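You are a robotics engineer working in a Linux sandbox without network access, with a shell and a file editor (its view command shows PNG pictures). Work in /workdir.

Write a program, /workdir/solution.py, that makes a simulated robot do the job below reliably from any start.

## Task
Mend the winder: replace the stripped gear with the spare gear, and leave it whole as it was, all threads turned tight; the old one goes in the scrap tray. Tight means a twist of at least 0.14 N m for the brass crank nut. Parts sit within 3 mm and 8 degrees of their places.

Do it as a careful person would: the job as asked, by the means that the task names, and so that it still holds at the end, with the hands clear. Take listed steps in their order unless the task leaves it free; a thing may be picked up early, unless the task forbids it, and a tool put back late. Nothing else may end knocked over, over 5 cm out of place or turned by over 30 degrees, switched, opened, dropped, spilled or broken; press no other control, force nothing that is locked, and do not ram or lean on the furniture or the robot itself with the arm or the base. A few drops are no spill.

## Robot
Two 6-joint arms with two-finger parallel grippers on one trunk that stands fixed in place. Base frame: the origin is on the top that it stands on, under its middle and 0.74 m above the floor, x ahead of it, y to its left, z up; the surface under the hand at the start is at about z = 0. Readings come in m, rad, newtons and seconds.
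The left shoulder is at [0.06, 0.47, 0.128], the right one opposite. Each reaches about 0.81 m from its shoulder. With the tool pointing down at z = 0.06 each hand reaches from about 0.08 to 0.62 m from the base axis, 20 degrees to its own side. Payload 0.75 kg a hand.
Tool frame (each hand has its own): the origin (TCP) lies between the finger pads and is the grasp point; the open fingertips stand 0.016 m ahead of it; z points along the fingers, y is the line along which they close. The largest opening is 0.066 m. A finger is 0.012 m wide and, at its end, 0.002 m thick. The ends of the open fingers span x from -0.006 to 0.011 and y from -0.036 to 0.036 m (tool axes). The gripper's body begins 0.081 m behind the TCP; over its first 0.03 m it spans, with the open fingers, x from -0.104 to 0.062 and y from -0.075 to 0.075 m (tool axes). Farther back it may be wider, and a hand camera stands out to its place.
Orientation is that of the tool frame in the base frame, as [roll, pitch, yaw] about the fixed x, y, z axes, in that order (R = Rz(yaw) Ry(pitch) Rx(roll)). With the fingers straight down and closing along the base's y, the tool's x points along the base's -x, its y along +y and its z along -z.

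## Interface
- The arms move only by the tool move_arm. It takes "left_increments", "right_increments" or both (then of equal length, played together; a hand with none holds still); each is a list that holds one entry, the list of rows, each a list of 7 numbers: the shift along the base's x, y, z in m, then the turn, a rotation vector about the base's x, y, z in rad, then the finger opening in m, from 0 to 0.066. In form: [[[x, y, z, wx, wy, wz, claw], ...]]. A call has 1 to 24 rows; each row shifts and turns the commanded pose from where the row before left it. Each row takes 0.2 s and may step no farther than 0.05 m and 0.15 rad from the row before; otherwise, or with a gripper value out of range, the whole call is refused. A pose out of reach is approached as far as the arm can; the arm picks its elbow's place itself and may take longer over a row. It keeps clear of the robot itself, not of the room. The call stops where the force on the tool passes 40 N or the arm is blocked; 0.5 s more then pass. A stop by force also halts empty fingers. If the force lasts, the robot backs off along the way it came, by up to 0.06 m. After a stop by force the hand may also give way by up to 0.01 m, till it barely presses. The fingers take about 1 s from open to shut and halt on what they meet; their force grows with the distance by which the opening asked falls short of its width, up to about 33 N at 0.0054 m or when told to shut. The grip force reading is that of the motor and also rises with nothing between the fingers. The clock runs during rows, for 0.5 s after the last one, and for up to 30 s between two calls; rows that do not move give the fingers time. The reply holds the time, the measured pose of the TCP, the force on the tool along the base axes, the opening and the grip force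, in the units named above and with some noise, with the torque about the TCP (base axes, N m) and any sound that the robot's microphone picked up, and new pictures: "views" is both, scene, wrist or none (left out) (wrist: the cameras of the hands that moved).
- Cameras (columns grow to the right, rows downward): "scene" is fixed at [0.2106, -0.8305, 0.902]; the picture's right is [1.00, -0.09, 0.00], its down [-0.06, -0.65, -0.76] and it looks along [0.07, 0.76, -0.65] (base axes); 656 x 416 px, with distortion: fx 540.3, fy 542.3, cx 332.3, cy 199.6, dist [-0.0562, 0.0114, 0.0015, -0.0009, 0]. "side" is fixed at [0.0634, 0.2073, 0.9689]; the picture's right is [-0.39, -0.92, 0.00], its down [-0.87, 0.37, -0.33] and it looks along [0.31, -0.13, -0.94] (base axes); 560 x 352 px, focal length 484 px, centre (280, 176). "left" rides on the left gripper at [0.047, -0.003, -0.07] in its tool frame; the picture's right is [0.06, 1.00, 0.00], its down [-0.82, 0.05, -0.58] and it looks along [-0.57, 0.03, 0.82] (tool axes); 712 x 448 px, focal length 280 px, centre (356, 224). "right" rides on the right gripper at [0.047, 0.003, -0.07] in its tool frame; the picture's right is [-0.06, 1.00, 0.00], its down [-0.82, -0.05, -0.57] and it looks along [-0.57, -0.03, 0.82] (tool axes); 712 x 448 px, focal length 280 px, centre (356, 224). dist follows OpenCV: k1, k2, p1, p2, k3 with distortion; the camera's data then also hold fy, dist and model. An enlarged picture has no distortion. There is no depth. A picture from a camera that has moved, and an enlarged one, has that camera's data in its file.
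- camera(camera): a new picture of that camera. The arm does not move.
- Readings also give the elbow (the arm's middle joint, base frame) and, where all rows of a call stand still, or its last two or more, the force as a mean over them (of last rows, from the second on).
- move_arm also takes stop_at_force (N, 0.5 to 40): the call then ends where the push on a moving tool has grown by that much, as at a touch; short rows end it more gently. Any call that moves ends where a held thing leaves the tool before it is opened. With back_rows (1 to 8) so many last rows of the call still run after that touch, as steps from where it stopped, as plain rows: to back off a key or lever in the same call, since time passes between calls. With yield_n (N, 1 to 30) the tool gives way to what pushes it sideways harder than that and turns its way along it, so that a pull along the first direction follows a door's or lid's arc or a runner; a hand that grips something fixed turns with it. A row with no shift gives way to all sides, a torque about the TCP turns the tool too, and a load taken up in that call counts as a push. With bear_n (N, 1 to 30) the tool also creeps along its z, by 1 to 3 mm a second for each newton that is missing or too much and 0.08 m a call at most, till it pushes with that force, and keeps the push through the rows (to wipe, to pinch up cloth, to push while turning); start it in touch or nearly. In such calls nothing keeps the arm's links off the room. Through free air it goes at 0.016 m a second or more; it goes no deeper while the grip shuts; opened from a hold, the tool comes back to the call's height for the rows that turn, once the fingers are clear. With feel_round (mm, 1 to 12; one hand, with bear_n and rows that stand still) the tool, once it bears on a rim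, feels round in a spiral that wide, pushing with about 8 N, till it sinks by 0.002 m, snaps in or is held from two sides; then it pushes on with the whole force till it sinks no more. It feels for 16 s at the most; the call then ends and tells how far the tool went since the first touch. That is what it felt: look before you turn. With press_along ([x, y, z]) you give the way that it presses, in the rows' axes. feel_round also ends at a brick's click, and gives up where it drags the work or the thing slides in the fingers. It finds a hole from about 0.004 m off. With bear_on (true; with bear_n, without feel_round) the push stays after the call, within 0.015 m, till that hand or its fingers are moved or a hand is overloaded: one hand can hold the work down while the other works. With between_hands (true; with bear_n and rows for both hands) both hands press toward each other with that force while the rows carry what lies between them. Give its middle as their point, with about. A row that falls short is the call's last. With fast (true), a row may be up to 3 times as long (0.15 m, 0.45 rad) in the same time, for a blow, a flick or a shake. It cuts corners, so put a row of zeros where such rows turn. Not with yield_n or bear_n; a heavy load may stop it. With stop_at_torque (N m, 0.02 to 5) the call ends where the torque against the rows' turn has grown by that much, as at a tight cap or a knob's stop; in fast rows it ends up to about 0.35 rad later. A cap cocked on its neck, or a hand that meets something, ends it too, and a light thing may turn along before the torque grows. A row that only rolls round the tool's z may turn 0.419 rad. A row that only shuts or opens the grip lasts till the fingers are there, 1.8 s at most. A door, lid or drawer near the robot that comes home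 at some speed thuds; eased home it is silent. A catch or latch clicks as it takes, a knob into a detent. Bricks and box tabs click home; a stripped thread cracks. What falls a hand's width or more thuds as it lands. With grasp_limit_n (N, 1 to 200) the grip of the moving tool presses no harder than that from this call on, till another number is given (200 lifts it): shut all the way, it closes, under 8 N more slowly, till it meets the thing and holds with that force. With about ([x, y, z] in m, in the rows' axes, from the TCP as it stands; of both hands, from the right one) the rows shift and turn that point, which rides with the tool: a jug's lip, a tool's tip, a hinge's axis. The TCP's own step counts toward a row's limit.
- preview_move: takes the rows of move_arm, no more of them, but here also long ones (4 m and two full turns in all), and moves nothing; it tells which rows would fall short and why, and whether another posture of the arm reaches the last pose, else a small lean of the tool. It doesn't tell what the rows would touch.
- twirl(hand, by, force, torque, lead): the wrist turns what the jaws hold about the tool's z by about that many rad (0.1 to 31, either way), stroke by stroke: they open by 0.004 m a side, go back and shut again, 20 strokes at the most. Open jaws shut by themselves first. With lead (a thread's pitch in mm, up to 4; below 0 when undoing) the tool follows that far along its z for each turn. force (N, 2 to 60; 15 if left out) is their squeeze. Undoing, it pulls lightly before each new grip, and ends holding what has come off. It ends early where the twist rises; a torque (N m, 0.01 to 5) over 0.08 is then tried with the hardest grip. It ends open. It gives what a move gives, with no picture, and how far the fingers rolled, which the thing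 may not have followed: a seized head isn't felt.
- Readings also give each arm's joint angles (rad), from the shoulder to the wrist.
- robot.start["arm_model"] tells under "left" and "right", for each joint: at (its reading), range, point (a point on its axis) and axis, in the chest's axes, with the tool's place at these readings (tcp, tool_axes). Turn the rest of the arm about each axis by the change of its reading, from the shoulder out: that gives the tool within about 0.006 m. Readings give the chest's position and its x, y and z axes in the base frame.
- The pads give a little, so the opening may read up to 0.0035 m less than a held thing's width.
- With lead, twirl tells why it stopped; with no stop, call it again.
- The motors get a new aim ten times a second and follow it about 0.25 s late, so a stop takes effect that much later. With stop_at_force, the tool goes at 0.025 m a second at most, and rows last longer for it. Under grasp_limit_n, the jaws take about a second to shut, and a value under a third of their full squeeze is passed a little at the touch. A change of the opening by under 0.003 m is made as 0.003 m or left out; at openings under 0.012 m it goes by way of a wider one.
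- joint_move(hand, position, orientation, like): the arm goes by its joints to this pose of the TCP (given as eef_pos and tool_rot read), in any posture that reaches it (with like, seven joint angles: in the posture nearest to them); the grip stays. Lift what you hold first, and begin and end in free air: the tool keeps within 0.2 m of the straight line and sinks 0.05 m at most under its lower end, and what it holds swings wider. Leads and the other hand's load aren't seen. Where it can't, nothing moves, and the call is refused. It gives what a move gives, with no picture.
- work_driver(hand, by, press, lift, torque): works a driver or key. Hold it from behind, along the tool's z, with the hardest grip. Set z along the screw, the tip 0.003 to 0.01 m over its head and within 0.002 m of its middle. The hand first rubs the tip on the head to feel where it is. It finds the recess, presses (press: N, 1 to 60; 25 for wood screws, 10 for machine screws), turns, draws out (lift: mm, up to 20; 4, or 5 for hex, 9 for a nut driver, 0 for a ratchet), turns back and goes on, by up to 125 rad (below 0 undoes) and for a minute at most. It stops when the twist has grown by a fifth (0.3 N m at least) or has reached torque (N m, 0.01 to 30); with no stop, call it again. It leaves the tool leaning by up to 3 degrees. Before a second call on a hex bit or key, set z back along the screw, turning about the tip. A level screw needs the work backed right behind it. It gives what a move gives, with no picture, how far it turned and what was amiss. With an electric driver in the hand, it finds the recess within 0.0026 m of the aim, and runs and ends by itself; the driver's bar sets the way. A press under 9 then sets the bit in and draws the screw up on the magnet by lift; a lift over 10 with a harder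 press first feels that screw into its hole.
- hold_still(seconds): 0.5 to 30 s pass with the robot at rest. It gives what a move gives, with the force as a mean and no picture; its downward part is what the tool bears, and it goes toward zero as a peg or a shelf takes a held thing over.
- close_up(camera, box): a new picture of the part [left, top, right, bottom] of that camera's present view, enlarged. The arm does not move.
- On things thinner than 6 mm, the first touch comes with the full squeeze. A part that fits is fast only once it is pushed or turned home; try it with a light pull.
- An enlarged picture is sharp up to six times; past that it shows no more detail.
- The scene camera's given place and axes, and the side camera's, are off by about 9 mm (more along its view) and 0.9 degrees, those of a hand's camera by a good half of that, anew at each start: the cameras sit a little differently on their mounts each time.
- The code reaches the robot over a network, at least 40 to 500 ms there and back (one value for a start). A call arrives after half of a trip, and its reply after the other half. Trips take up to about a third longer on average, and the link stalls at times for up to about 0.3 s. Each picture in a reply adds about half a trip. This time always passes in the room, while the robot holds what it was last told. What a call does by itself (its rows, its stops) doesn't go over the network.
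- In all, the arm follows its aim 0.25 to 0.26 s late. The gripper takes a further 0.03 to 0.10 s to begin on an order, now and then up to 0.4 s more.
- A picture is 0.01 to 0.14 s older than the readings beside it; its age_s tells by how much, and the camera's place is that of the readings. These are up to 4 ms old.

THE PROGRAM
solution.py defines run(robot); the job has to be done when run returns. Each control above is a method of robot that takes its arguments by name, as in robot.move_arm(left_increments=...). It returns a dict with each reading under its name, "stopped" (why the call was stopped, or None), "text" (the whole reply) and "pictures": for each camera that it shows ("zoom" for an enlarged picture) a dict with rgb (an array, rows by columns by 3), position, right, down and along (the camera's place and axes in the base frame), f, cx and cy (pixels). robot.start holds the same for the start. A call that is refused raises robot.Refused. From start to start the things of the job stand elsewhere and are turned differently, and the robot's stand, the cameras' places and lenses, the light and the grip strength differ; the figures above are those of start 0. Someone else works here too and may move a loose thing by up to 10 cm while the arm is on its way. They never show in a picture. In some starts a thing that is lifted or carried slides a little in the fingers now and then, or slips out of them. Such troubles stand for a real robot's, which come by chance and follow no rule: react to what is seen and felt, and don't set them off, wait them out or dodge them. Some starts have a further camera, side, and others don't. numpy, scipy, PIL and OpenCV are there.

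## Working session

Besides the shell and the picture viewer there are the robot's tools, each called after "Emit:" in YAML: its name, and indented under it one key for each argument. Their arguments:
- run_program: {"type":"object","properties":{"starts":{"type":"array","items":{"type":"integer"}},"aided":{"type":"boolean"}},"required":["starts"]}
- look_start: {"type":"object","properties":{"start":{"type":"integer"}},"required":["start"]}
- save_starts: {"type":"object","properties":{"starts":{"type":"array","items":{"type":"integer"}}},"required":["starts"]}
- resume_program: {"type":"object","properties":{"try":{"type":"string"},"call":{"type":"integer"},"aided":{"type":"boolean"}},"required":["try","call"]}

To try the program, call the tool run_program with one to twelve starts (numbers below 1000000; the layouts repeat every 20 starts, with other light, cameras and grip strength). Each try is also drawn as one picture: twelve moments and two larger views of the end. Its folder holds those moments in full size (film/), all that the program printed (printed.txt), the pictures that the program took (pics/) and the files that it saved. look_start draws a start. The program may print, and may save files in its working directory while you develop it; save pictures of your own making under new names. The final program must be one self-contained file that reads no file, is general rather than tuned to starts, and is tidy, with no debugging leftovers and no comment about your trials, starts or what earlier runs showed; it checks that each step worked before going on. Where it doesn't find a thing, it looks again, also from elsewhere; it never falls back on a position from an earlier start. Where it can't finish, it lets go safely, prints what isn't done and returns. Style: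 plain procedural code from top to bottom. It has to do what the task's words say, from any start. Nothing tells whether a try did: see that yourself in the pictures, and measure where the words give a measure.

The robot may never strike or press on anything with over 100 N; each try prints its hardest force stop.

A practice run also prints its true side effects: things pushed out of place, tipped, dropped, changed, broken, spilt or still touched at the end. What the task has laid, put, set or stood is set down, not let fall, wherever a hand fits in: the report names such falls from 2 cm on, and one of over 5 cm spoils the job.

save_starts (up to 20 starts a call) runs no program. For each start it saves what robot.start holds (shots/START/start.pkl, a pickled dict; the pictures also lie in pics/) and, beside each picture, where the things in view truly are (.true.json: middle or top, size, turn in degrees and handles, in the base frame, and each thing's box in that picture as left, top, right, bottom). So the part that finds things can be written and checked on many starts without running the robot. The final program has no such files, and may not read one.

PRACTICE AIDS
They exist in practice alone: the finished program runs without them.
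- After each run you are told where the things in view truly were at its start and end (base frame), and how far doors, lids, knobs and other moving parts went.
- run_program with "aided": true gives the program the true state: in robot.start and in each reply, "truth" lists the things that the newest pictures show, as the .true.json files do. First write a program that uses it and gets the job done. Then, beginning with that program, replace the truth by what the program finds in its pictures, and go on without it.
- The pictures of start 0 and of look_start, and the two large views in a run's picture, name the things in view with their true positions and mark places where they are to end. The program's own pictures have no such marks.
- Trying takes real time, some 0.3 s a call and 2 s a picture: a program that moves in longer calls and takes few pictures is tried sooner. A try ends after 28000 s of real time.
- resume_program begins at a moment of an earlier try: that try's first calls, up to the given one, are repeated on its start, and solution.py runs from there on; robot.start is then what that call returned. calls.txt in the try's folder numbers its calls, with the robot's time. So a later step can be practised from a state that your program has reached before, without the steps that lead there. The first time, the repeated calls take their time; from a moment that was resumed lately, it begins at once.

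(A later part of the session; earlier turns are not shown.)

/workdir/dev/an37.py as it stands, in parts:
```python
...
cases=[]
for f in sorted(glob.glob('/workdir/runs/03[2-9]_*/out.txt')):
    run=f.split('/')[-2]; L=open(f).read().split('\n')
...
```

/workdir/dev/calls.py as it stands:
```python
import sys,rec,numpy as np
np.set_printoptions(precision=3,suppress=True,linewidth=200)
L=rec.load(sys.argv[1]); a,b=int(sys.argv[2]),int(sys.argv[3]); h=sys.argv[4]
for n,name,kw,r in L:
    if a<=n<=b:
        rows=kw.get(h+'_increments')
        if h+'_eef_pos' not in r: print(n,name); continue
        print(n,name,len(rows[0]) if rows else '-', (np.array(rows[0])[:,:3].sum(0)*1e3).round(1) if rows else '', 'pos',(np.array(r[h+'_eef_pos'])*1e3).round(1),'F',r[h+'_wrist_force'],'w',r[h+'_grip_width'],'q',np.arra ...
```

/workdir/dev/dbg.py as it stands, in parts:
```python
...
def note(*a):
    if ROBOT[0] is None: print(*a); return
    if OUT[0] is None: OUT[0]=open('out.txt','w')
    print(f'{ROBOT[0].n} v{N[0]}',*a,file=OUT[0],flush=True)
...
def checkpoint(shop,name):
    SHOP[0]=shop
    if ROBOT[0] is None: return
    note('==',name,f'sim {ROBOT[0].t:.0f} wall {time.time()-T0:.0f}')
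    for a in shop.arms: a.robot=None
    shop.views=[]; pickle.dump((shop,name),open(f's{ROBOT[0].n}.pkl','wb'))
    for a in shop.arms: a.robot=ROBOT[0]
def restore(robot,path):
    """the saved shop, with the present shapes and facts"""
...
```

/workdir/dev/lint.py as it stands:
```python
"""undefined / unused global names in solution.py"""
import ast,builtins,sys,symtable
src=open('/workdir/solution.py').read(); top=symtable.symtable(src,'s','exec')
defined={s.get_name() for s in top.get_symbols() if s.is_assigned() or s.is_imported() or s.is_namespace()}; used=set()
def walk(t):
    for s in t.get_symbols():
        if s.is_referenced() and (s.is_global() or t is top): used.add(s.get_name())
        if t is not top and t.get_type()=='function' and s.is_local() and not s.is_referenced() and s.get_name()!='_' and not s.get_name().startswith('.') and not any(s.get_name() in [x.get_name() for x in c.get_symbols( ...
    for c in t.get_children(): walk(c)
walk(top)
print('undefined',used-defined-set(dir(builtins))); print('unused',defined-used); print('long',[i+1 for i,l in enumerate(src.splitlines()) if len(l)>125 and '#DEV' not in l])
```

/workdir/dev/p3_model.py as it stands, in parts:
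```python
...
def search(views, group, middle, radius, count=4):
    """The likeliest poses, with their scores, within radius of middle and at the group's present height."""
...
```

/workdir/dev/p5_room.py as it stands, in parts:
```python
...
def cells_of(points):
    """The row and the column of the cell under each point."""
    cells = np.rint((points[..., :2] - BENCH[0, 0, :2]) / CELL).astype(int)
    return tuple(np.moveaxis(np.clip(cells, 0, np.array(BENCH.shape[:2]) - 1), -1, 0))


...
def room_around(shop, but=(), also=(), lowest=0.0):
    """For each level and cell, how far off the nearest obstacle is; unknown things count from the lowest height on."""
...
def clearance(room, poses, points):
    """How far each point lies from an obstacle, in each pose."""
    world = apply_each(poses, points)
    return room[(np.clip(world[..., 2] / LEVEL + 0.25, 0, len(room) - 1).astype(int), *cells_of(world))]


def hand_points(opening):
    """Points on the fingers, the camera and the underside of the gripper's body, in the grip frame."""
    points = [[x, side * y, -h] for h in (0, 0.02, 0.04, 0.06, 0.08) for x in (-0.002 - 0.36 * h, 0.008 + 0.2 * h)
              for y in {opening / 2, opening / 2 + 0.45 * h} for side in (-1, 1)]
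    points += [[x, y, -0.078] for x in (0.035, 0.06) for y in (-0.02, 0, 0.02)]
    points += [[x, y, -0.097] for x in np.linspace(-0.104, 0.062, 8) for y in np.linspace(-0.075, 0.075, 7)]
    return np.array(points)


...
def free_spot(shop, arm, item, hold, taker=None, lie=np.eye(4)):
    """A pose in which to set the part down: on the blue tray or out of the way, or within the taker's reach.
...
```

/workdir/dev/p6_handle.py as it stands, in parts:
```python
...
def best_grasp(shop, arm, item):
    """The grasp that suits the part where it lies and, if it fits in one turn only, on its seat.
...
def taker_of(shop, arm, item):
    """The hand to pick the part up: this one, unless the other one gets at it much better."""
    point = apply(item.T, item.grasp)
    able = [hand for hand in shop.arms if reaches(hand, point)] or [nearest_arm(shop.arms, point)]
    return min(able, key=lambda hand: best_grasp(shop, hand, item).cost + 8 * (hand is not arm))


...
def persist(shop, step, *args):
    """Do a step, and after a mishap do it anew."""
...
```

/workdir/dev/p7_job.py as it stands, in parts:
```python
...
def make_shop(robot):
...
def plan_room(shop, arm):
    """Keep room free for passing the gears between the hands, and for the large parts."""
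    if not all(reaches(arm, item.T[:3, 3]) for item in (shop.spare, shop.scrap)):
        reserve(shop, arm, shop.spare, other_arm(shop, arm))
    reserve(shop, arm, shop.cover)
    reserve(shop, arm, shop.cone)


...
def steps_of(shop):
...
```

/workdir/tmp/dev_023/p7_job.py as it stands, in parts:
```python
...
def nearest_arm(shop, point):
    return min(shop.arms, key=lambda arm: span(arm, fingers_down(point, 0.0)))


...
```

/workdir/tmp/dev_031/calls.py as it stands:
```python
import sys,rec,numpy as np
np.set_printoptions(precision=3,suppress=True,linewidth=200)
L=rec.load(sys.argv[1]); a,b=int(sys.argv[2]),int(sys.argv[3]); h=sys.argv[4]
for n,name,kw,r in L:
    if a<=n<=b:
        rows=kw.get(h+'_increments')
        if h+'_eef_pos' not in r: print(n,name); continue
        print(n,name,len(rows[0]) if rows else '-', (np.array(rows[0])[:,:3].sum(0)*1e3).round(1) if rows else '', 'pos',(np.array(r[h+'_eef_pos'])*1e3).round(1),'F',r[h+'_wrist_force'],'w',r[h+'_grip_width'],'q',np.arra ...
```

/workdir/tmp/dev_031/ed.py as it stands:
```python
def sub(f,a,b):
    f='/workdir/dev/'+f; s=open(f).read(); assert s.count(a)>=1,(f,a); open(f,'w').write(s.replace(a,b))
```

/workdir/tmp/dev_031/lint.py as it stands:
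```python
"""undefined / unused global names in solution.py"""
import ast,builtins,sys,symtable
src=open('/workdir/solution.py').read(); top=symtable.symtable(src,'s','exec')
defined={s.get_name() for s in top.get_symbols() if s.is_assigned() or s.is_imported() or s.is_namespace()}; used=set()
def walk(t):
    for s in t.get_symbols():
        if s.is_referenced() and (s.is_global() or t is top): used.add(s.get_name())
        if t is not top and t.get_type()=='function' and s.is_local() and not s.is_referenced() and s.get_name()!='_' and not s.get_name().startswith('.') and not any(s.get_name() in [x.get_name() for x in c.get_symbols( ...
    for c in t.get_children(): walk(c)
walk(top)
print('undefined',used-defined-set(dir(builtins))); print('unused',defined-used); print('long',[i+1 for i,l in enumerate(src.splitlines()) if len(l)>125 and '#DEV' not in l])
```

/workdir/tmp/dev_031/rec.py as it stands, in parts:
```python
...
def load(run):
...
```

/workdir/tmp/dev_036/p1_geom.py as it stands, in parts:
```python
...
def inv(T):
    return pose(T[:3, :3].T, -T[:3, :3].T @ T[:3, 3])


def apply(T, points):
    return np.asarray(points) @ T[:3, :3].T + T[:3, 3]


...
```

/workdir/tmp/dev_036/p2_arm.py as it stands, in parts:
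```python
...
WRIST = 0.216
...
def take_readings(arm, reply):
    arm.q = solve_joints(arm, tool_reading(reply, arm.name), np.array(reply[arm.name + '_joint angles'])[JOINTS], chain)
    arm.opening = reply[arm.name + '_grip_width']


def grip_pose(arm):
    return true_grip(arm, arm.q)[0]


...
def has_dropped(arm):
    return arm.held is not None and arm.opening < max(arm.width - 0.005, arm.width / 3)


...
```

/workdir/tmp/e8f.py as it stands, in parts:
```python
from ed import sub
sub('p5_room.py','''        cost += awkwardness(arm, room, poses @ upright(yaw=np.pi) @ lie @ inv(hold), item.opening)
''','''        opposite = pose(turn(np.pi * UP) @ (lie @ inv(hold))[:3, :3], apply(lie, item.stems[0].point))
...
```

View /workdir/tmp/m1.png

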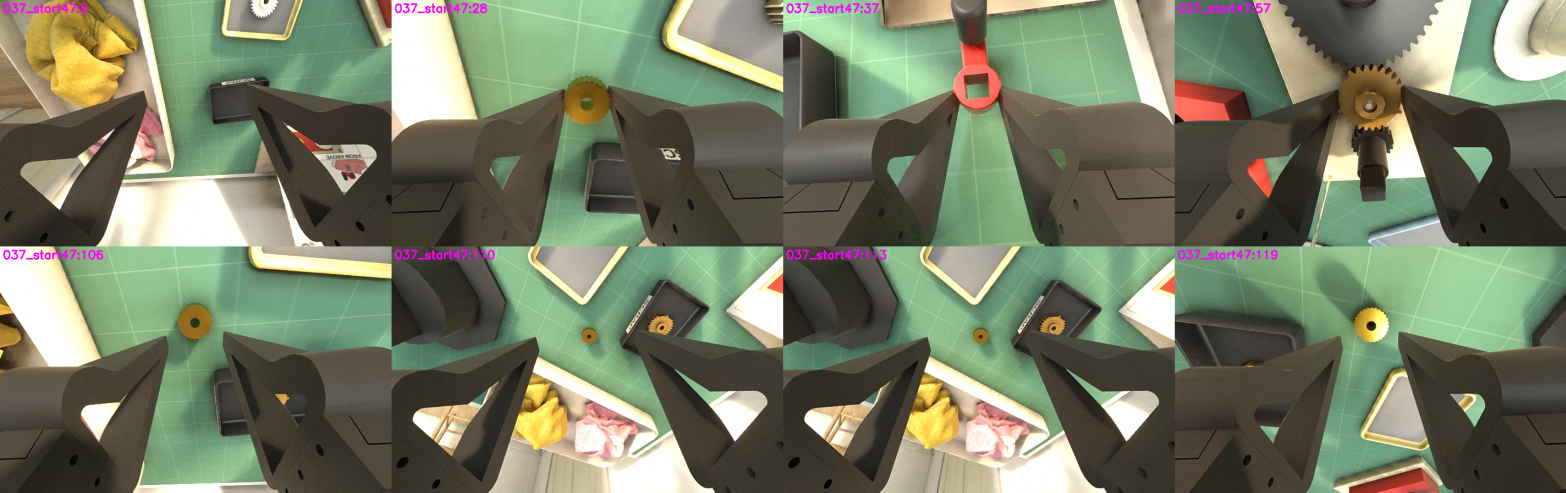

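```bash
cd /workdir/runs/037_start47/film; python3 -c "
import cv2,glob,numpy as np
fs=sorted(glob.glob('*.png')); ims=[cv2.imread(f) for f in fs]; print(ims[0].shape)
sel=[0,4,5,6,7,8,9,10,11]
out=[cv2.putText(cv2.resize(ims[i],None,fx=0.7,fy=0.7),fs[i],(5,15),0,0.5,(255,0,255),2) for i in sel]
cv2.imwrite('/workdir/tmp/m1.png',np.vstack([np.hstack(out[i:i+3]) for i in (0,3,6)]))"; cd /workdir/dev; python3 calls.py 037_start47 144 153 right | cut -c1-150;python3 calls.py 037_start47 417 433 right | cut -c1-150
```

```text
(400, 640, 3)
144 move_arm 1 [0. 0. 0.] pos [ 184.1 -124.5  120.2] F [-3.5, -7.0, -3.4] w 0.0285 q [ 1.236  0.101  1.813 -0.019  1.253  1.264] 
145 move_arm 13 [ 138.4 -287.5   -2. ] pos [ 321.3 -408.5  118.7] F [-0.2, 0.4, -3.4] w 0.0285 q [ 0.246 -0.211  2.176 -0.023  1.196  0.019] 
146 move_arm 7 [  1.2  -0.2 -78.9] pos [ 320.7 -409.    42.6] F [-2.3, 1.6, -2.1] w 0.0285 q [ 0.239 -0.07   2.325 -0.017  0.904  0.012] 
147 move_arm 1 [0. 0. 0.] pos [ 320.9 -409.8   42.5] F [0.0, 2.1, -2.4] w 0.0285 q [ 0.237 -0.072  2.323 -0.017  0.904  0.009] 
148 close_up
149 move_arm 7 [  1.6   0.3 -17.2] pos [ 322.6 -409.    24.6] F [6.7, 2.7, 1.5] w 0.0285 q [ 0.241 -0.024  2.347 -0.023  0.827  0.017] 
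150 move_arm 6 [-2.  -0.4 -5.9] pos [ 321.3 -409.8   20.5] F [-0.4, -0.5, 3.0] w 0.0285 q [ 0.241 -0.009  2.347 -0.026  0.826  0.019] 
151 move_arm 6 [-1.3 -0.8 -4.1] pos [ 321.4 -409.7   20.4] F [-7.4, -0.7, 15.0] w 0.0285 q [ 0.241 -0.007  2.346 -0.026  0.829  0.019] 
152 move_arm 2 [0. 0. 0.] pos [ 321.6 -409.7   20.5] F [-2.6, -1.4, 1.2] w 0.0384 q [ 0.244 -0.007  2.346 -0.033  0.829  0.028] 
153 move_arm 9 [ 2.2  0.5 51. ] pos [ 321.2 -409.9   66.8] F [-2.2, -0.1, 0.7] w 0.0384 q [ 0.244 -0.12   2.281 -0.028  1.005  0.024] 
417 close_up
418 move_arm 13 [ 138.3 -292.6   -2.7] pos [ 320.4 -409.2  112.5] F [-2.5, -0.5, -3.9] w 0.0369 q [ 0.241 -0.202  2.19  -0.016  1.18   0.244] 
419 move_arm 6 [  1.8   0.2 -48.4] pos [ 323.9 -410.3   68.3] F [4.5, 1.4, 1.6] w 0.0369 q [ 0.237 -0.117  2.271 -0.023  1.009  0.251] 
420 move_arm 1 [0. 0. 0.] pos [ 323.8 -410.3   68.2] F [3.8, 0.7, 0.3] w 0.0369 q [ 0.237 -0.117  2.271 -0.023  1.009  0.251] 
421 close_up
422 move_arm 3 [ -3.3  -0.1 -19.5] pos [ 323.8 -410.1   55.8] F [2.7, 0.6, 8.2] w 0.0369 q [ 0.237 -0.089  2.29  -0.023  0.963  0.246] 
423 move_arm 8 [  3.1   0.3 -26.3] pos [ 322.2 -410.4   22.6] F [2.0, 1.8, 0.0] w 0.0369 q [ 0.236 -0.014  2.344 -0.023  0.834  0.248] 
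424 move_arm 4 [ 0.  -0.3 -1.8] pos [ 322.3 -411.1   20.4] F [4.2, 0.6, 0.5] w 0.0369 q [ 0.234 -0.007  2.346 -0.023  0.826  0.244] 
425 move_arm 4 [0.  0.3 0.2] pos [ 322.2 -411.    20.3] F [3.7, 0.8, -0.7] w 0.0369 q [ 0.234 -0.007  2.346 -0.023  0.826  0.244] 
426 move_arm 4 [-0.3  0.7 -0.1] pos [ 321.9 -409.9   20.6] F [-0.2, 0.4, -4.6] w 0.0369 q [ 0.234 -0.007  2.346 -0.016  0.826  0.244] 
427 move_arm 2 [0. 0. 0.] pos [ 321.9 -409.9   20.6] F [4.0, 1.4, 1.0] w 0.0285 q [ 0.234 -0.007  2.346 -0.016  0.826  0.244] 
428 move_arm 1 [0. 0. 0.] pos [ 321.9 -409.9   20.6] F [4.4, 0.5, 0.4] w 0.0285 q [ 0.234 -0.007  2.346 -0.016  0.826  0.244] 
429 close_up
430 move_arm 8 [-0.1 -0.2 20.3] pos [ 321.5 -409.6   38.8] F [0.1, -1.1, 1.1] w 0.0 q [ 0.236 -0.056  2.323 -0.016  0.897  0.246] stopped in row 6 (ri
431 move_arm 2 [0. 0. 0.] pos [ 321.5 -409.5   38.8] F [0.3, -0.9, 1.4] w 0.012 q [ 0.236 -0.056  2.323 -0.014  0.897  0.243] 
432 move_arm 9 [-0.4 -0.3 45. ] pos [ 319.6 -409.6   81.2] F [-2.7, -2.2, -4.2] w 0.012 q [ 0.236 -0.15   2.255 -0.01   1.066  0.241] 
433 move_arm 8 [ -3.5  -0.6 139.7] pos [ 319.7 -410.2  215. ] F [-0.1, 1.1, -10.8] w 0.0657 q [ 0.234 -0.288  1.918 -0.01   1.538  0.244] 
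```

View /workdir/tmp/m1.png

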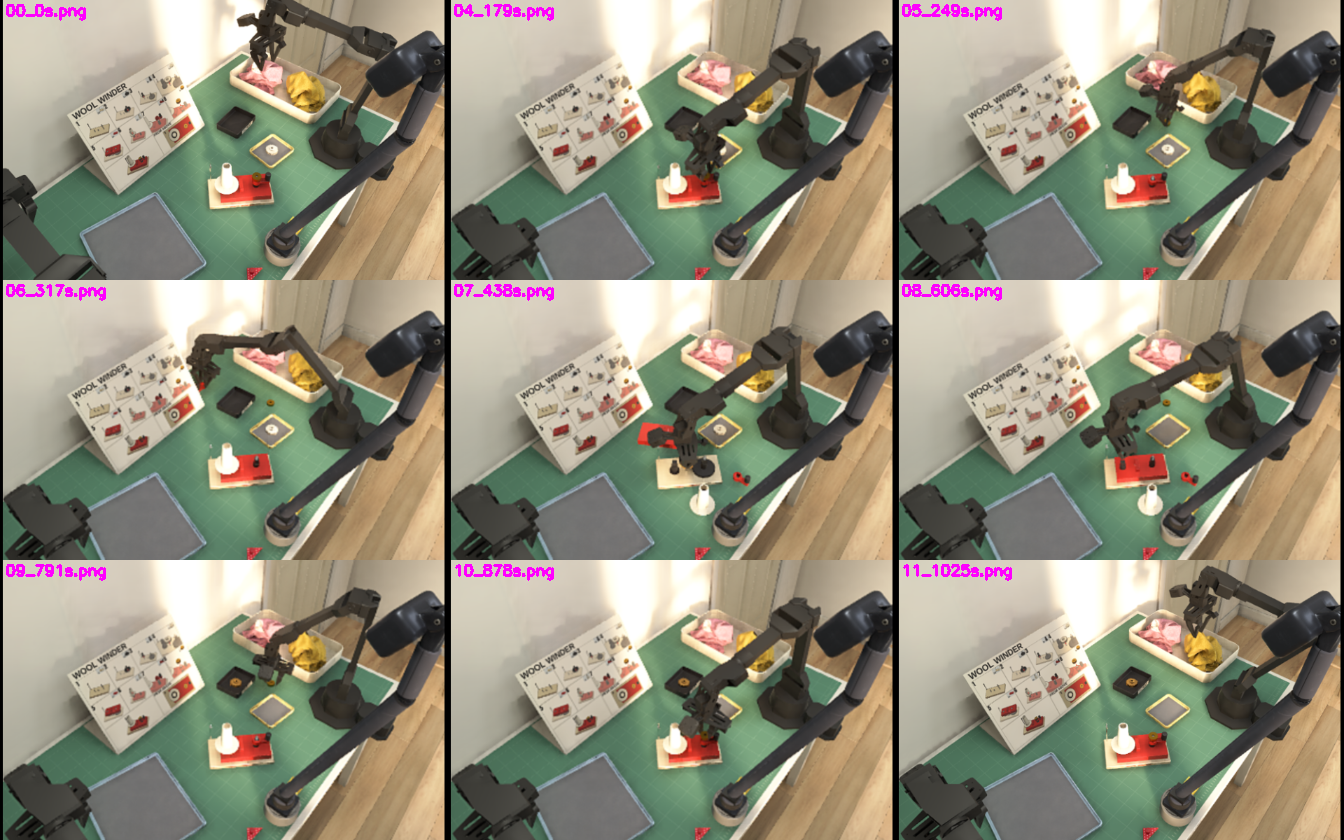

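```bash
cd /workdir/runs/037_start47/film; python3 -c "
import cv2,glob,numpy as np
fs=sorted(glob.glob('*.png')); ims=[cv2.imread(f) for f in fs]
out=[cv2.putText(cv2.resize(ims[i][50:190,300:500],None,fx=1.6,fy=1.6),fs[i],(5,15),0,0.5,(255,0,255),2) for i in (0,1,4,5,6,7,9,11)]
for o in out: cv2.line(o,(0,60),(319,60),(255,0,0),1); cv2.line(o,(45,0),(45,223),(255,0,0),1)
cv2.imwrite('/workdir/tmp/m1.png',np.vstack([np.hstack(out[i:i+4]) for i in (0,4)]))"; cd /workdir/dev; python3 calls.py 037_start47 169 194 right | cut -c1-150 | grep -v close_up
```

```text
170 move_arm 9 [ 1.6  1.5 49.3] pos [  87.9 -171.5   86.4] F [-1.5, 0.9, -2.2] w 0.0258 q [ 1.484 -0.063  2.138 -0.01   1.084  1.484] 
171 move_arm 2 [-3.4  0.9 13.9] pos [  84.9 -172.3   93.8] F [0.5, -1.7, -11.0] w 0.0258 q [ 1.491 -0.07   2.119 -0.005  1.124  1.487] 
172 move_arm 22 [ 501.6 -162.6   -1.3] pos [ 582.6 -330.3   88.7] F [-0.5, 0.0, -0.8] w 0.0258 q [0.007 0.693 1.166 0.768 1.368 1.421] 
173 move_arm 6 [  3.9   0.5 -59.1] pos [ 586.6 -329.8   29.2] F [4.4, 0.4, -2.1] w 0.0258 q [0.007 0.785 1.208 0.798 1.267 1.321] 
174 move_arm 1 [0. 0. 0.] pos [ 586.5 -329.7   29.2] F [3.8, 0.7, -1.0] w 0.0258 q [0.007 0.785 1.208 0.798 1.267 1.321] 
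176 move_arm 6 [  1.9  -1.  -14.5] pos [ 587.1 -330.7   12.9] F [-13.5, 0.2, -1.4] w 0.0258 q [0.012 0.808 1.211 0.782 1.239 1.299] 
177 move_arm 6 [ -3.4  -0.1 -13.6] pos [ 587.1 -330.7   12.8] F [-11.9, -1.0, 4.2] w 0.0258 q [0.01  0.81  1.211 0.789 1.243 1.299] 
178 move_arm 2 [0. 0. 0.] pos [ 587.5 -330.5   12.9] F [5.6, -0.4, 0.7] w 0.0399 q [0.01  0.81  1.211 0.791 1.241 1.295] 
179 move_arm 9 [  0.8 -30.2  44.7] pos [ 584.4 -360.1   45.6] F [1.2, 0.5, -1.8] w 0.0399 q [-0.045  0.754  1.203  0.764  1.328  1.307] 
180 move_arm 9 [-2.2  0.2 44.5] pos [ 583.6 -360.5   90.2] F [3.9, -0.1, -1.2] w 0.0399 q [-0.047  0.693  1.155  0.747  1.405  1.388] 
181 move_arm 9 [ 5.  40.2  7.3] pos [ 589.  -320.8   98.1] F [6.4, 0.8, -0.2] w 0.0399 q [0.274 0.78  0.794 0.002 1.585 1.855] 
182 move_arm 5 [  1.1   0.2 -32.9] pos [ 589.4 -320.9   62.2] F [23.8, 6.2, 2.7] w 0.0399 q [ 0.278  0.799  0.88  -0.007  1.485  1.857] 
183 move_arm 1 [0. 0. 0.] pos [ 589.4 -321.1   61. ] F [24.6, 6.9, 2.1] w 0.0399 q [ 0.278  0.799  0.885 -0.007  1.482  1.857] 
185 move_arm 2 [ -1.3  -1.8 -24.7] pos [ 589.6 -322.1   54.7] F [6.4, 1.8, 5.6] w 0.0399 q [ 0.276  0.799  0.906 -0.012  1.457  1.861] 
186 move_arm 8 [  2.9   1.2 -18.2] pos [ 592.5 -320.9   22.6] F [18.4, 5.7, 2.5] w 0.0399 q [ 0.276  0.84   0.939 -0.009  1.381  1.862] 
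187 move_arm 4 [-1.5 -0.3 -2.2] pos [ 589.6 -322.1   19. ] F [7.7, 2.1, 0.2] w 0.0399 q [ 0.276  0.831  0.967 -0.01   1.365  1.862] 
188 move_arm 2 [0. 0. 0.] pos [ 589.9 -322.7   19.3] F [1.2, -0.9, -0.2] w 0.0258 q [ 0.276  0.831  0.967 -0.014  1.365  1.862] 
189 move_arm 1 [0. 0. 0.] pos [ 589.8 -322.7   19.3] F [0.8, -0.1, 0.2] w 0.0258 q [ 0.276  0.831  0.967 -0.014  1.365  1.862] 
191 move_arm 8 [-0.3 -1.1 20.2] pos [ 587.7 -323.3   37.5] F [9.5, 2.6, -0.4] w 0.0258 q [ 0.276  0.806  0.951 -0.014  1.408  1.861] 
192 move_arm 3 [-0.6 -0.2 44.7] pos [ 587.1 -323.7   68.5] F [-3.2, -1.9, -9.4] w 0.0258 q [ 0.276  0.784  0.89  -0.016  1.494  1.861] 
193 move_arm 19 [-504.   151.3  -26.8] pos [  88.8 -174.9   68.8] F [-0.2, -2.6, -1.9] w 0.0258 q [ 1.484 -0.031  2.171 -0.019  1.035  1.497] 
194 move_arm 5 [ -0.6   1.2 -30.8] pos [  87.2 -173.6   38.7] F [-1.4, -5.9, -3.4] w 0.0258 q [ 1.491  0.03   2.218 -0.019  0.916  1.504] 
```

View /workdir/tmp/m1.png

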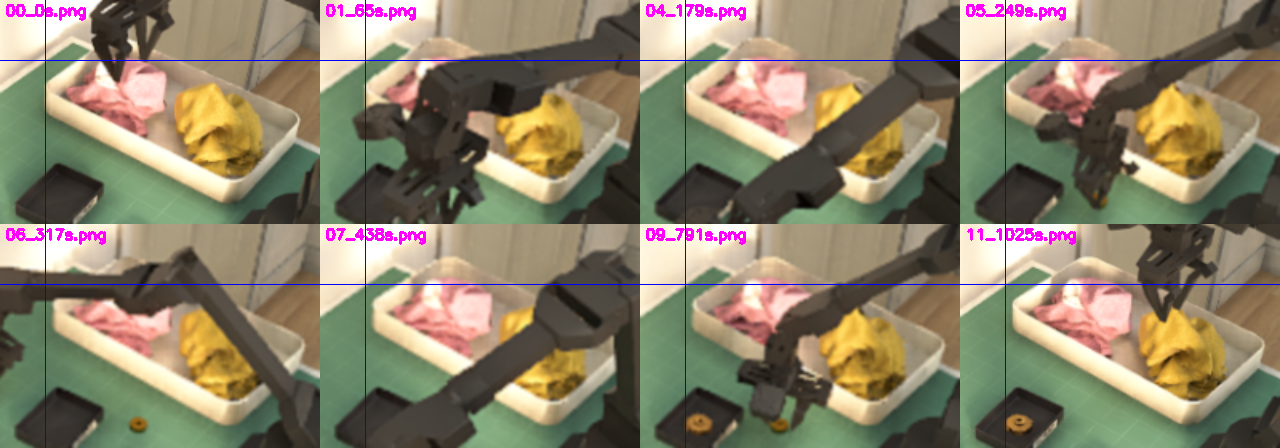

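```bash
cd /workdir/dev; cat > an42.py <<'E'
from an33 import *; from an31 import cps; import rec
run='037_start47'; shop,_=restore(None,cps(run)[1]); arm=shop.arms[1]; L={n:r for n,_,_,r in rec.load(run)}
room=room_around(shop,[shop.crank]); pts=hand_points(0.04)
for n in (172,173,176,178,179,180,181):
    take_readings(arm,L[n]); G=grip_pose(arm); W=apply(G,pts); c=clearance(room,G[None],pts)[0]; i=W[:,1].argmin()
    print(n,mm(G),'minclear',c.min().round(3),pts[c.argmin()],'most -y',(W[i]*1e3).round(),pts[i],'wrist',(apply(G,[0,0,-WRIST])*1e3).round(),'off_walls',room[26][cells_of(apply(G,[0,0,-WRIST]))].round(3))
for x in (0.45,0.52,0.56,0.6,0.64): print(x,[int(shop.obstacles[cells_of(np.array([x,y,0]))]*1e3) for y in np.arange(-0.44,-0.56,-0.01)])
E
python3 an42.py
```

```text
172 [585.5 -323.1 78.8 | -179.1 -43.2 87.4] minclear 0.065 [-0.1  -0.07 -0.1 ] most -y [ 655. -468.   77.] [-0.1   0.07 -0.1 ] wrist [ 582. -471.  236.] off_walls 0.16
173 [589.8 -322.9 18.9 | -179.4 -43.4 87.4] minclear 0.04 [-0.1  -0.05 -0.1 ] most -y [ 659. -468.   17.] [-0.1   0.07 -0.1 ] wrist [ 585. -471.  176.] off_walls 0.16
176 [590.4 -324.1 2.3 | 179.9 -42.0 88.3] minclear 0.04 [-0.1  -0.07 -0.1 ] most -y [ 661. -469.    5.] [-0.1   0.07 -0.1 ] wrist [ 586. -469.  163.] off_walls 0.16
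178 [590.8 -323.8 2.3 | 179.8 -42.5 88.2] minclear 0.04 [-0.1  -0.07 -0.1 ] most -y [ 661. -468.    4.] [-0.1   0.07 -0.1 ] wrist [ 586. -470.  162.] off_walls 0.16
179 [587.4 -353.4 35.1 | -179.9 -42.6 88.3] minclear 0.01 [-0.1  -0.07 -0.1 ] most -y [ 658. -498.   36.] [-0.1   0.07 -0.1 ] wrist [ 583. -499.  194.] off_walls 0.131
180 [586.4 -353.6 80.0 | -179.7 -42.4 87.9] minclear 0.035 [-0.1  -0.07 -0.1 ] most -y [ 657. -498.   81.] [-0.1   0.07 -0.1 ] wrist [ 582. -499.  239.] off_walls 0.13
181 [589.9 -321.6 82.0 | -179.9 -0.7 89.8] minclear 0.08 [-0.1   0.07 -0.1 ] most -y [ 665. -427.  178.] [-0.1   0.07 -0.1 ] wrist [ 590. -324.  298.] off_walls 0.155
0.45 [0, 0, 0, 0, 0, 0, 0, 48, 68, 88, 107, 127, 148]
0.52 [0, 0, 0, 0, 0, 0, 0, 48, 68, 88, 107, 127, 148]
0.56 [0, 0, 0, 0, 0, 0, 0, 38, 58, 77, 98, 118, 137]
0.6 [0, 0, 0, 0, 0, 0, 0, 0, 38, 49, 63, 77, 91]
0.64 [0, 0, 0, 0, 0, 0, 0, 0, 0, 0, 0, 0, 0]
```

```bash
cd /workdir/dev; rm -rf ../tmp/dev_037; mkdir ../tmp/dev_037; cp p[1-7]_*.py ../tmp/dev_037/; cat > ed4.py <<'E'
from ed import sub
f='p5_room.py'
sub(f,"""np.linspace(-0.075, 0.075, 7)]
""","""np.linspace(-0.075, 0.075, 7)]
    points += [[x, y, z] for x in (-0.104, 0.062) for y in (-0.075, 0, 0.075) for z in (-0.14, -0.18)]
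""")
sub(f,"the camera and the underside of the gripper's body, in the grip frame","the camera and the gripper's body, in the grip frame")
E
PYTHONPATH=. python3 ed4.py; cat > ../tmp/an43.py <<'E'
import sys; sys.path.insert(0,sys.argv[1]); sys.path.append('/workdir/dev')
from p7_job import *; from dbg import *; import glob,re
def cps(run): return sorted(glob.glob(f'{run}/s[0-9]*.pkl'),key=lambda f:int(re.search(r's(\d+)\.pkl',f).group(1)))
for run in sorted(glob.glob('/workdir/runs/03[17]_*')):
    for k,cp in enumerate(cps(run)[:10]):
        shop,name=restore(None,cp); arm=nearest_arm(shop.arms,shop.base.T[:3,3]); it=getattr(shop,{'stripped':'old'}.get(name.split()[2],name.split()[2]))
        a=taker_of(shop,arm,it); g=best_grasp(shop,a,it)
        print(run[-7:],name,a.name,mm(g.T),mm(free_spot(shop,arm,it,inv(g.T))) if k<4 else '')
E
cd ../tmp; export OMP_NUM_THREADS=1; python3 an43.py /workdir/tmp/dev_037 > a.txt & python3 an43.py /workdir/dev > b.txt; wait; wc -l a.txt; diff a.txt b.txt; cd ../dev; grep -h -E "MISHAP|look_for" ../runs/037_*/out.txt | cut -c1-110; grep -c " blocked" ../runs/037_*/out.txt | tr '\n' ' ' | sed 's/..\/runs\/037_start//g; s/\/out.txt//g'
```

```text
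221 a.txt
92c92
< start45 take the nut off left [1.3 0.7 4.0 | -180.0 0.0 -150.0] [290.0 505.0 5.0 | 0.0 0.0 60.0]
---
> start45 take the nut off left [1.3 0.7 4.0 | -180.0 0.0 -150.0] [290.0 505.0 5.0 | 0.0 0.0 -120.0]
173c173
< start48 take the crank off left [-1.5 0.0 3.2 | 180.0 0.0 -0.0] [365.0 100.0 0.0 | 0.0 0.0 120.0]
---
> start48 take the crank off left [-1.5 0.0 3.2 | 180.0 0.0 -0.0] [365.0 85.0 0.0 | 0.0 0.0 120.0]
279 v56 MISHAP the stripped gear is not where it was
287 v59 look_for stripped gear 0 [80.7 -82.1 0.0 | 0.0 0.0 -30.1]
172 v36 MISHAP the crank has swung in the fingers
182 v38 MISHAP the crank lay askew in the fingers
272 v62 MISHAP the stripped gear is not where it was
280 v65 look_for stripped gear 0 [95.0 -81.3 0.0 | 0.0 0.0 -30.1]
498 v109 MISHAP the crank has swung in the fingers
509 v111 MISHAP the crank lay askew in the fingers
332 v78 MISHAP the cover is not where it was
341 v81 look_for cover 0 [351.2 355.3 5.0 | 0.0 0.0 -179.9]
169 v36 MISHAP the crank has swung in the fingers
179 v38 MISHAP the crank lay askew in the fingers
430 v109 MISHAP the right arm was stopped: stopped in row 6 (right hand): the held thing left the tool; the co
439 v112 look_for nut 0 [320.3 -409.7 18.4 | -0.0 -0.2 -120.0]
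261 v54 MISHAP the stripped gear is not where it was
269 v57 look_for stripped gear 0 [94.2 -81.5 0.0 | 0.0 0.0 -30.0]
40:5 41:1 42:0 43:3 44:0 46:0 47:1 48:0 49:1 50:2 51:4 52:0 
```

```bash
cd /workdir/runs; for s in 40 41 43 47 49 50 51; do awk -v s=$s '/==/{step=$5" "$6} / blocked/{print s, step, $0}' 037_start$s/out.txt | cut -c1-120; done; echo; grep -h " after " 037_*/out.txt | sed 's/^[0-9]* v[0-9]* after //' | tr -d '[]|' | awk '{n=$1; if(n=="spare"){x=$3;y=$4;z=$5}else{x=$2;y=$3;z=$4}; d=sqrt(x*x+y*y+z*z); if(d>m[n])m[n]=d} END{for(k in m)print k,m[k]}'
```

```text
40 the cover 370 v81  blocked [1.3 0.9 18.4 | 0.3 0.2 -0.3]
40 the cover 391 v83  blocked [1.7 0.4 17.9 | -0.1 -0.2 -0.1]
40 the cover 409 v85  blocked [0.5 0.1 18.2 | 0.1 -0.0 0.1]
40 the cover 431 v87  blocked [1.2 1.3 15.1 | -0.0 0.2 0.1]
40 the cover 447 v89  blocked [1.3 0.5 18.3 | 0.0 -0.1 0.0]
41 the cover 402 v94  blocked [1.3 1.1 18.2 | 0.3 0.2 0.1]
43 the cover 386 v81  blocked [0.4 -0.2 18.0 | 0.0 0.3 -0.1]
43 the cover 406 v83  blocked [0.7 0.9 17.6 | -0.2 -0.0 -0.4]
43 the cover 424 v85  blocked [-1.0 0.0 17.9 | -0.1 0.5 0.2]
47 the cover 332 v77  blocked [-0.3 -0.3 18.5 | 0.0 0.1 -0.0]
49 the cover 359 v81  blocked [1.5 0.3 18.2 | 0.1 -0.0 -0.1]
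50 the cover 296 v69  blocked [-1.2 -0.5 18.1 | 0.4 0.2 0.3]
50 the cover 312 v71  blocked [-1.4 -0.1 18.0 | 0.2 0.3 -0.1]
51 the cover 358 v81  blocked [-0.2 0.7 16.6 | 0.1 0.1 0.3]
51 the cover 372 v83  blocked [-0.3 -0.8 14.7 | -0.4 0.3 0.0]
51 the cover 386 v85  blocked [0.9 0.5 18.0 | -0.1 -0.1 0.0]
51 the cover 403 v87  blocked [0.5 -0.2 17.9 | 0.0 -0.3 -0.1]

nut 1.94422
crank 1.10454
cone 0.984886
cover 2.12603
spare 0.640312
```

```bash
cd /workdir/runs; awk '/== fit the cover/{f=1} /== fit the cone/{f=0} f' 037_start40/out.txt | grep -E "entry|blocked| in |apart|seated|pressed|after|dip" | cut -c1-150 | sed -n 1,48p
```

```text
348 v79 in fingers cover 0.66 [1.1 -0.4 0.0 | -0.0 -0.0 0.2]
353 v80     apart [355.6 111.3 0.0 | -0.0 0.0 -68.4] [112.8 -0.8 111.6 | 1.5 -5.8 -0.2] [49.7 -0.4 16.0 | 0.0 -0.0 -0.2]
360 v81  entry [0.5 0.2 37.8 | 0.2 -0.2 0.0]
361 v81   dip 0.022 0.0 0.77 68.2
361 v81  in [-0.6 -0.3 30.0 | -0.1 0.8 0.0]
367 v81  entry [0.6 0.9 21.4 | 0.6 -0.4 -0.1]
368 v81   dip 0.022 0.0 0.4 56.7
369 v81   dip 0.022 0.0 0.05 56.7
370 v81   dip 0.022 0.015 0.2 56.6
370 v81  blocked [1.3 0.9 18.4 | 0.3 0.2 -0.3]
374 v82     apart [355.8 111.2 0.0 | -0.0 0.0 -68.4] [112.3 2.1 110.2 | 1.6 -5.7 -0.0] [49.7 -0.4 16.0 | 0.0 -0.0 -0.2]
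381 v83  entry [-0.0 0.2 38.6 | 0.2 -0.3 -0.1]
382 v83   dip 0.022 0.0 1.01 66.4
382 v83  in [-1.0 -0.3 28.2 | -0.2 0.8 -0.2]
388 v83  entry [1.2 0.1 20.9 | 0.2 -0.8 0.1]
389 v83   dip 0.022 0.0 0.46 56.2
390 v83   dip 0.022 0.0 0.02 56.2
391 v83   dip 0.022 0.015 0.17 56.1
391 v83  blocked [1.7 0.4 17.9 | -0.1 -0.2 -0.1]
395 v84     apart [355.7 111.2 0.0 | -0.0 0.0 -68.3] [112.0 2.0 113.1 | 1.5 -5.5 -0.2] [49.7 -0.4 16.0 | 0.0 -0.0 -0.2]
401 v85  entry [0.7 0.1 38.0 | 0.2 -0.2 -0.2]
402 v85   dip 0.022 0.0 0.81 67.5
402 v85  in [-0.4 -0.2 29.4 | -0.1 0.7 -0.3]
407 v85  entry [0.9 -0.1 21.5 | 0.2 -0.3 0.2]
408 v85   dip 0.022 0.0 0.28 56.2
409 v85   dip 0.022 0.015 0.04 56.3
409 v85  blocked [0.5 0.1 18.2 | 0.1 -0.0 0.1]
413 v86     apart [355.7 111.0 0.0 | -0.0 0.0 -68.3] [110.5 1.0 106.3 | 1.3 -5.0 -0.3] [49.7 -0.4 16.0 | 0.0 -0.0 -0.2]
421 v87  entry [0.7 0.5 38.2 | 0.1 -0.5 0.1]
422 v87   dip 0.022 0.0 1.04 65.9
422 v87  in [-1.0 0.1 27.9 | -0.2 0.8 0.1]
428 v87  entry [0.2 0.8 22.1 | 0.2 -0.1 0.2]
429 v87   dip 0.022 0.0 0.41 55.4
430 v87   dip 0.022 0.0 0.17 54.2
431 v87   dip 0.022 0.015 0.18 53.2
431 v87  blocked [1.2 1.3 15.1 | -0.0 0.2 0.1]
435 v88     apart [355.5 110.9 0.0 | -0.0 0.0 -68.2] [113.0 0.3 99.9 | 0.9 -6.4 0.2] [49.7 -0.4 16.0 | 0.0 -0.0 -0.2]
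441 v89  entry [0.8 -0.2 38.3 | -0.1 -0.5 0.0]
442 v89   dip 0.022 0.0 0.92 66.6
442 v89  in [-0.5 0.2 28.8 | -0.4 0.5 0.0]
444 v89  entry [0.8 0.4 21.5 | 0.2 -0.3 0.1]
445 v89   dip 0.022 0.0 0.33 56.1
446 v89   dip 0.022 0.0 -0.03 56.1
447 v89   dip 0.022 0.015 0.1 56.1
447 v89  blocked [1.3 0.5 18.3 | 0.0 -0.1 0.0]
451 v90     apart [355.9 111.1 0.0 | -0.0 0.0 -68.2] [111.8 0.6 101.8 | 1.7 -5.4 0.0] [49.7 -0.4 16.0 | 0.0 -0.0 -0.2]
459 v91  entry [0.3 0.4 38.1 | -0.1 -0.3 0.1]
460 v91   dip 0.022 0.0 0.84 66.7
```

```bash
cd /workdir/dev
cat > x6.py <<'E'

# stress test: the fingers go slack during or just after the lift off the winder
PLAN=Record(rows=None,drops=set(),rng=None,lifting=False)
_send,_pick_up,_run=send,pick_up,run
def pick_up(shop,arm,item,width):
    PLAN.rows=None
    if item.place=='winder' and item.name not in PLAN.drops and PLAN.rng.random()<0.55: PLAN.rows=int(PLAN.rng.integers(4,8)+item.entries[0]/0.005*PLAN.rng.random()+4*(PLAN.rng.random()<0.3))
    PLAN.drops.add(item.name); _pick_up(shop,arm,item,width)
def send(arm,commands,claws=None,**options):
    if PLAN.rows is not None and arm.held is not None and len(commands)>1:
        if len(commands)>PLAN.rows:
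            k,PLAN.rows=PLAN.rows,None; commands=commands[:k+3]
            _send(arm,commands,[0.0]*max(len(commands)-3,0)+[arm.width+0.008]*min(3,len(commands)))
            note('DROP',arm.held.name,mm(inv(dbg.SHOP[0].base.T)@grip_pose(arm)@arm.hold),'base',mm(dbg.SHOP[0].base.T))
            return _send(arm,[arm.command]*6,[arm.width+0.008]*2+[0.0]*4)
        PLAN.rows-=len(commands)
    return _send(arm,commands,claws,**options)
_recover=recover
def recover(shop):
    lost=shop.lost or next((a.held for a in shop.arms if has_dropped(a)),None)
    _recover(shop)
    if lost is not None: note('FOUND',lost.name,lost.place,mm(lost.T),'in base',mm(inv(shop.base.T)@lost.T))
def run(robot):
    PLAN.rng=np.random.default_rng(int(np.asarray(robot.start['pictures']['left']['rgb']).sum())+SEED)
    robot=rec.Rec(robot); shop=make_shop(robot); persist(shop,take_stock); steps=steps_of(shop); plan_room(shop,nearest_arm(shop.arms,shop.base.T[:3,3]))
    try:
        for name,*step in steps[:5]: checkpoint(shop,name); persist(shop,*step)
        print('five steps done')
    except Failed as trouble: print('FAILED',trouble); note('FAILED',trouble,traceback.format_exc()[-600:])
    checkpoint(shop,'end')
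SEED=2
E
python3 build.py dev x6.py; python3 lint.py | grep -v "unused local"
```

```text
1896 lines
undefined set()
unused {'_run', 'restore'}
long [1872, 1890]
```

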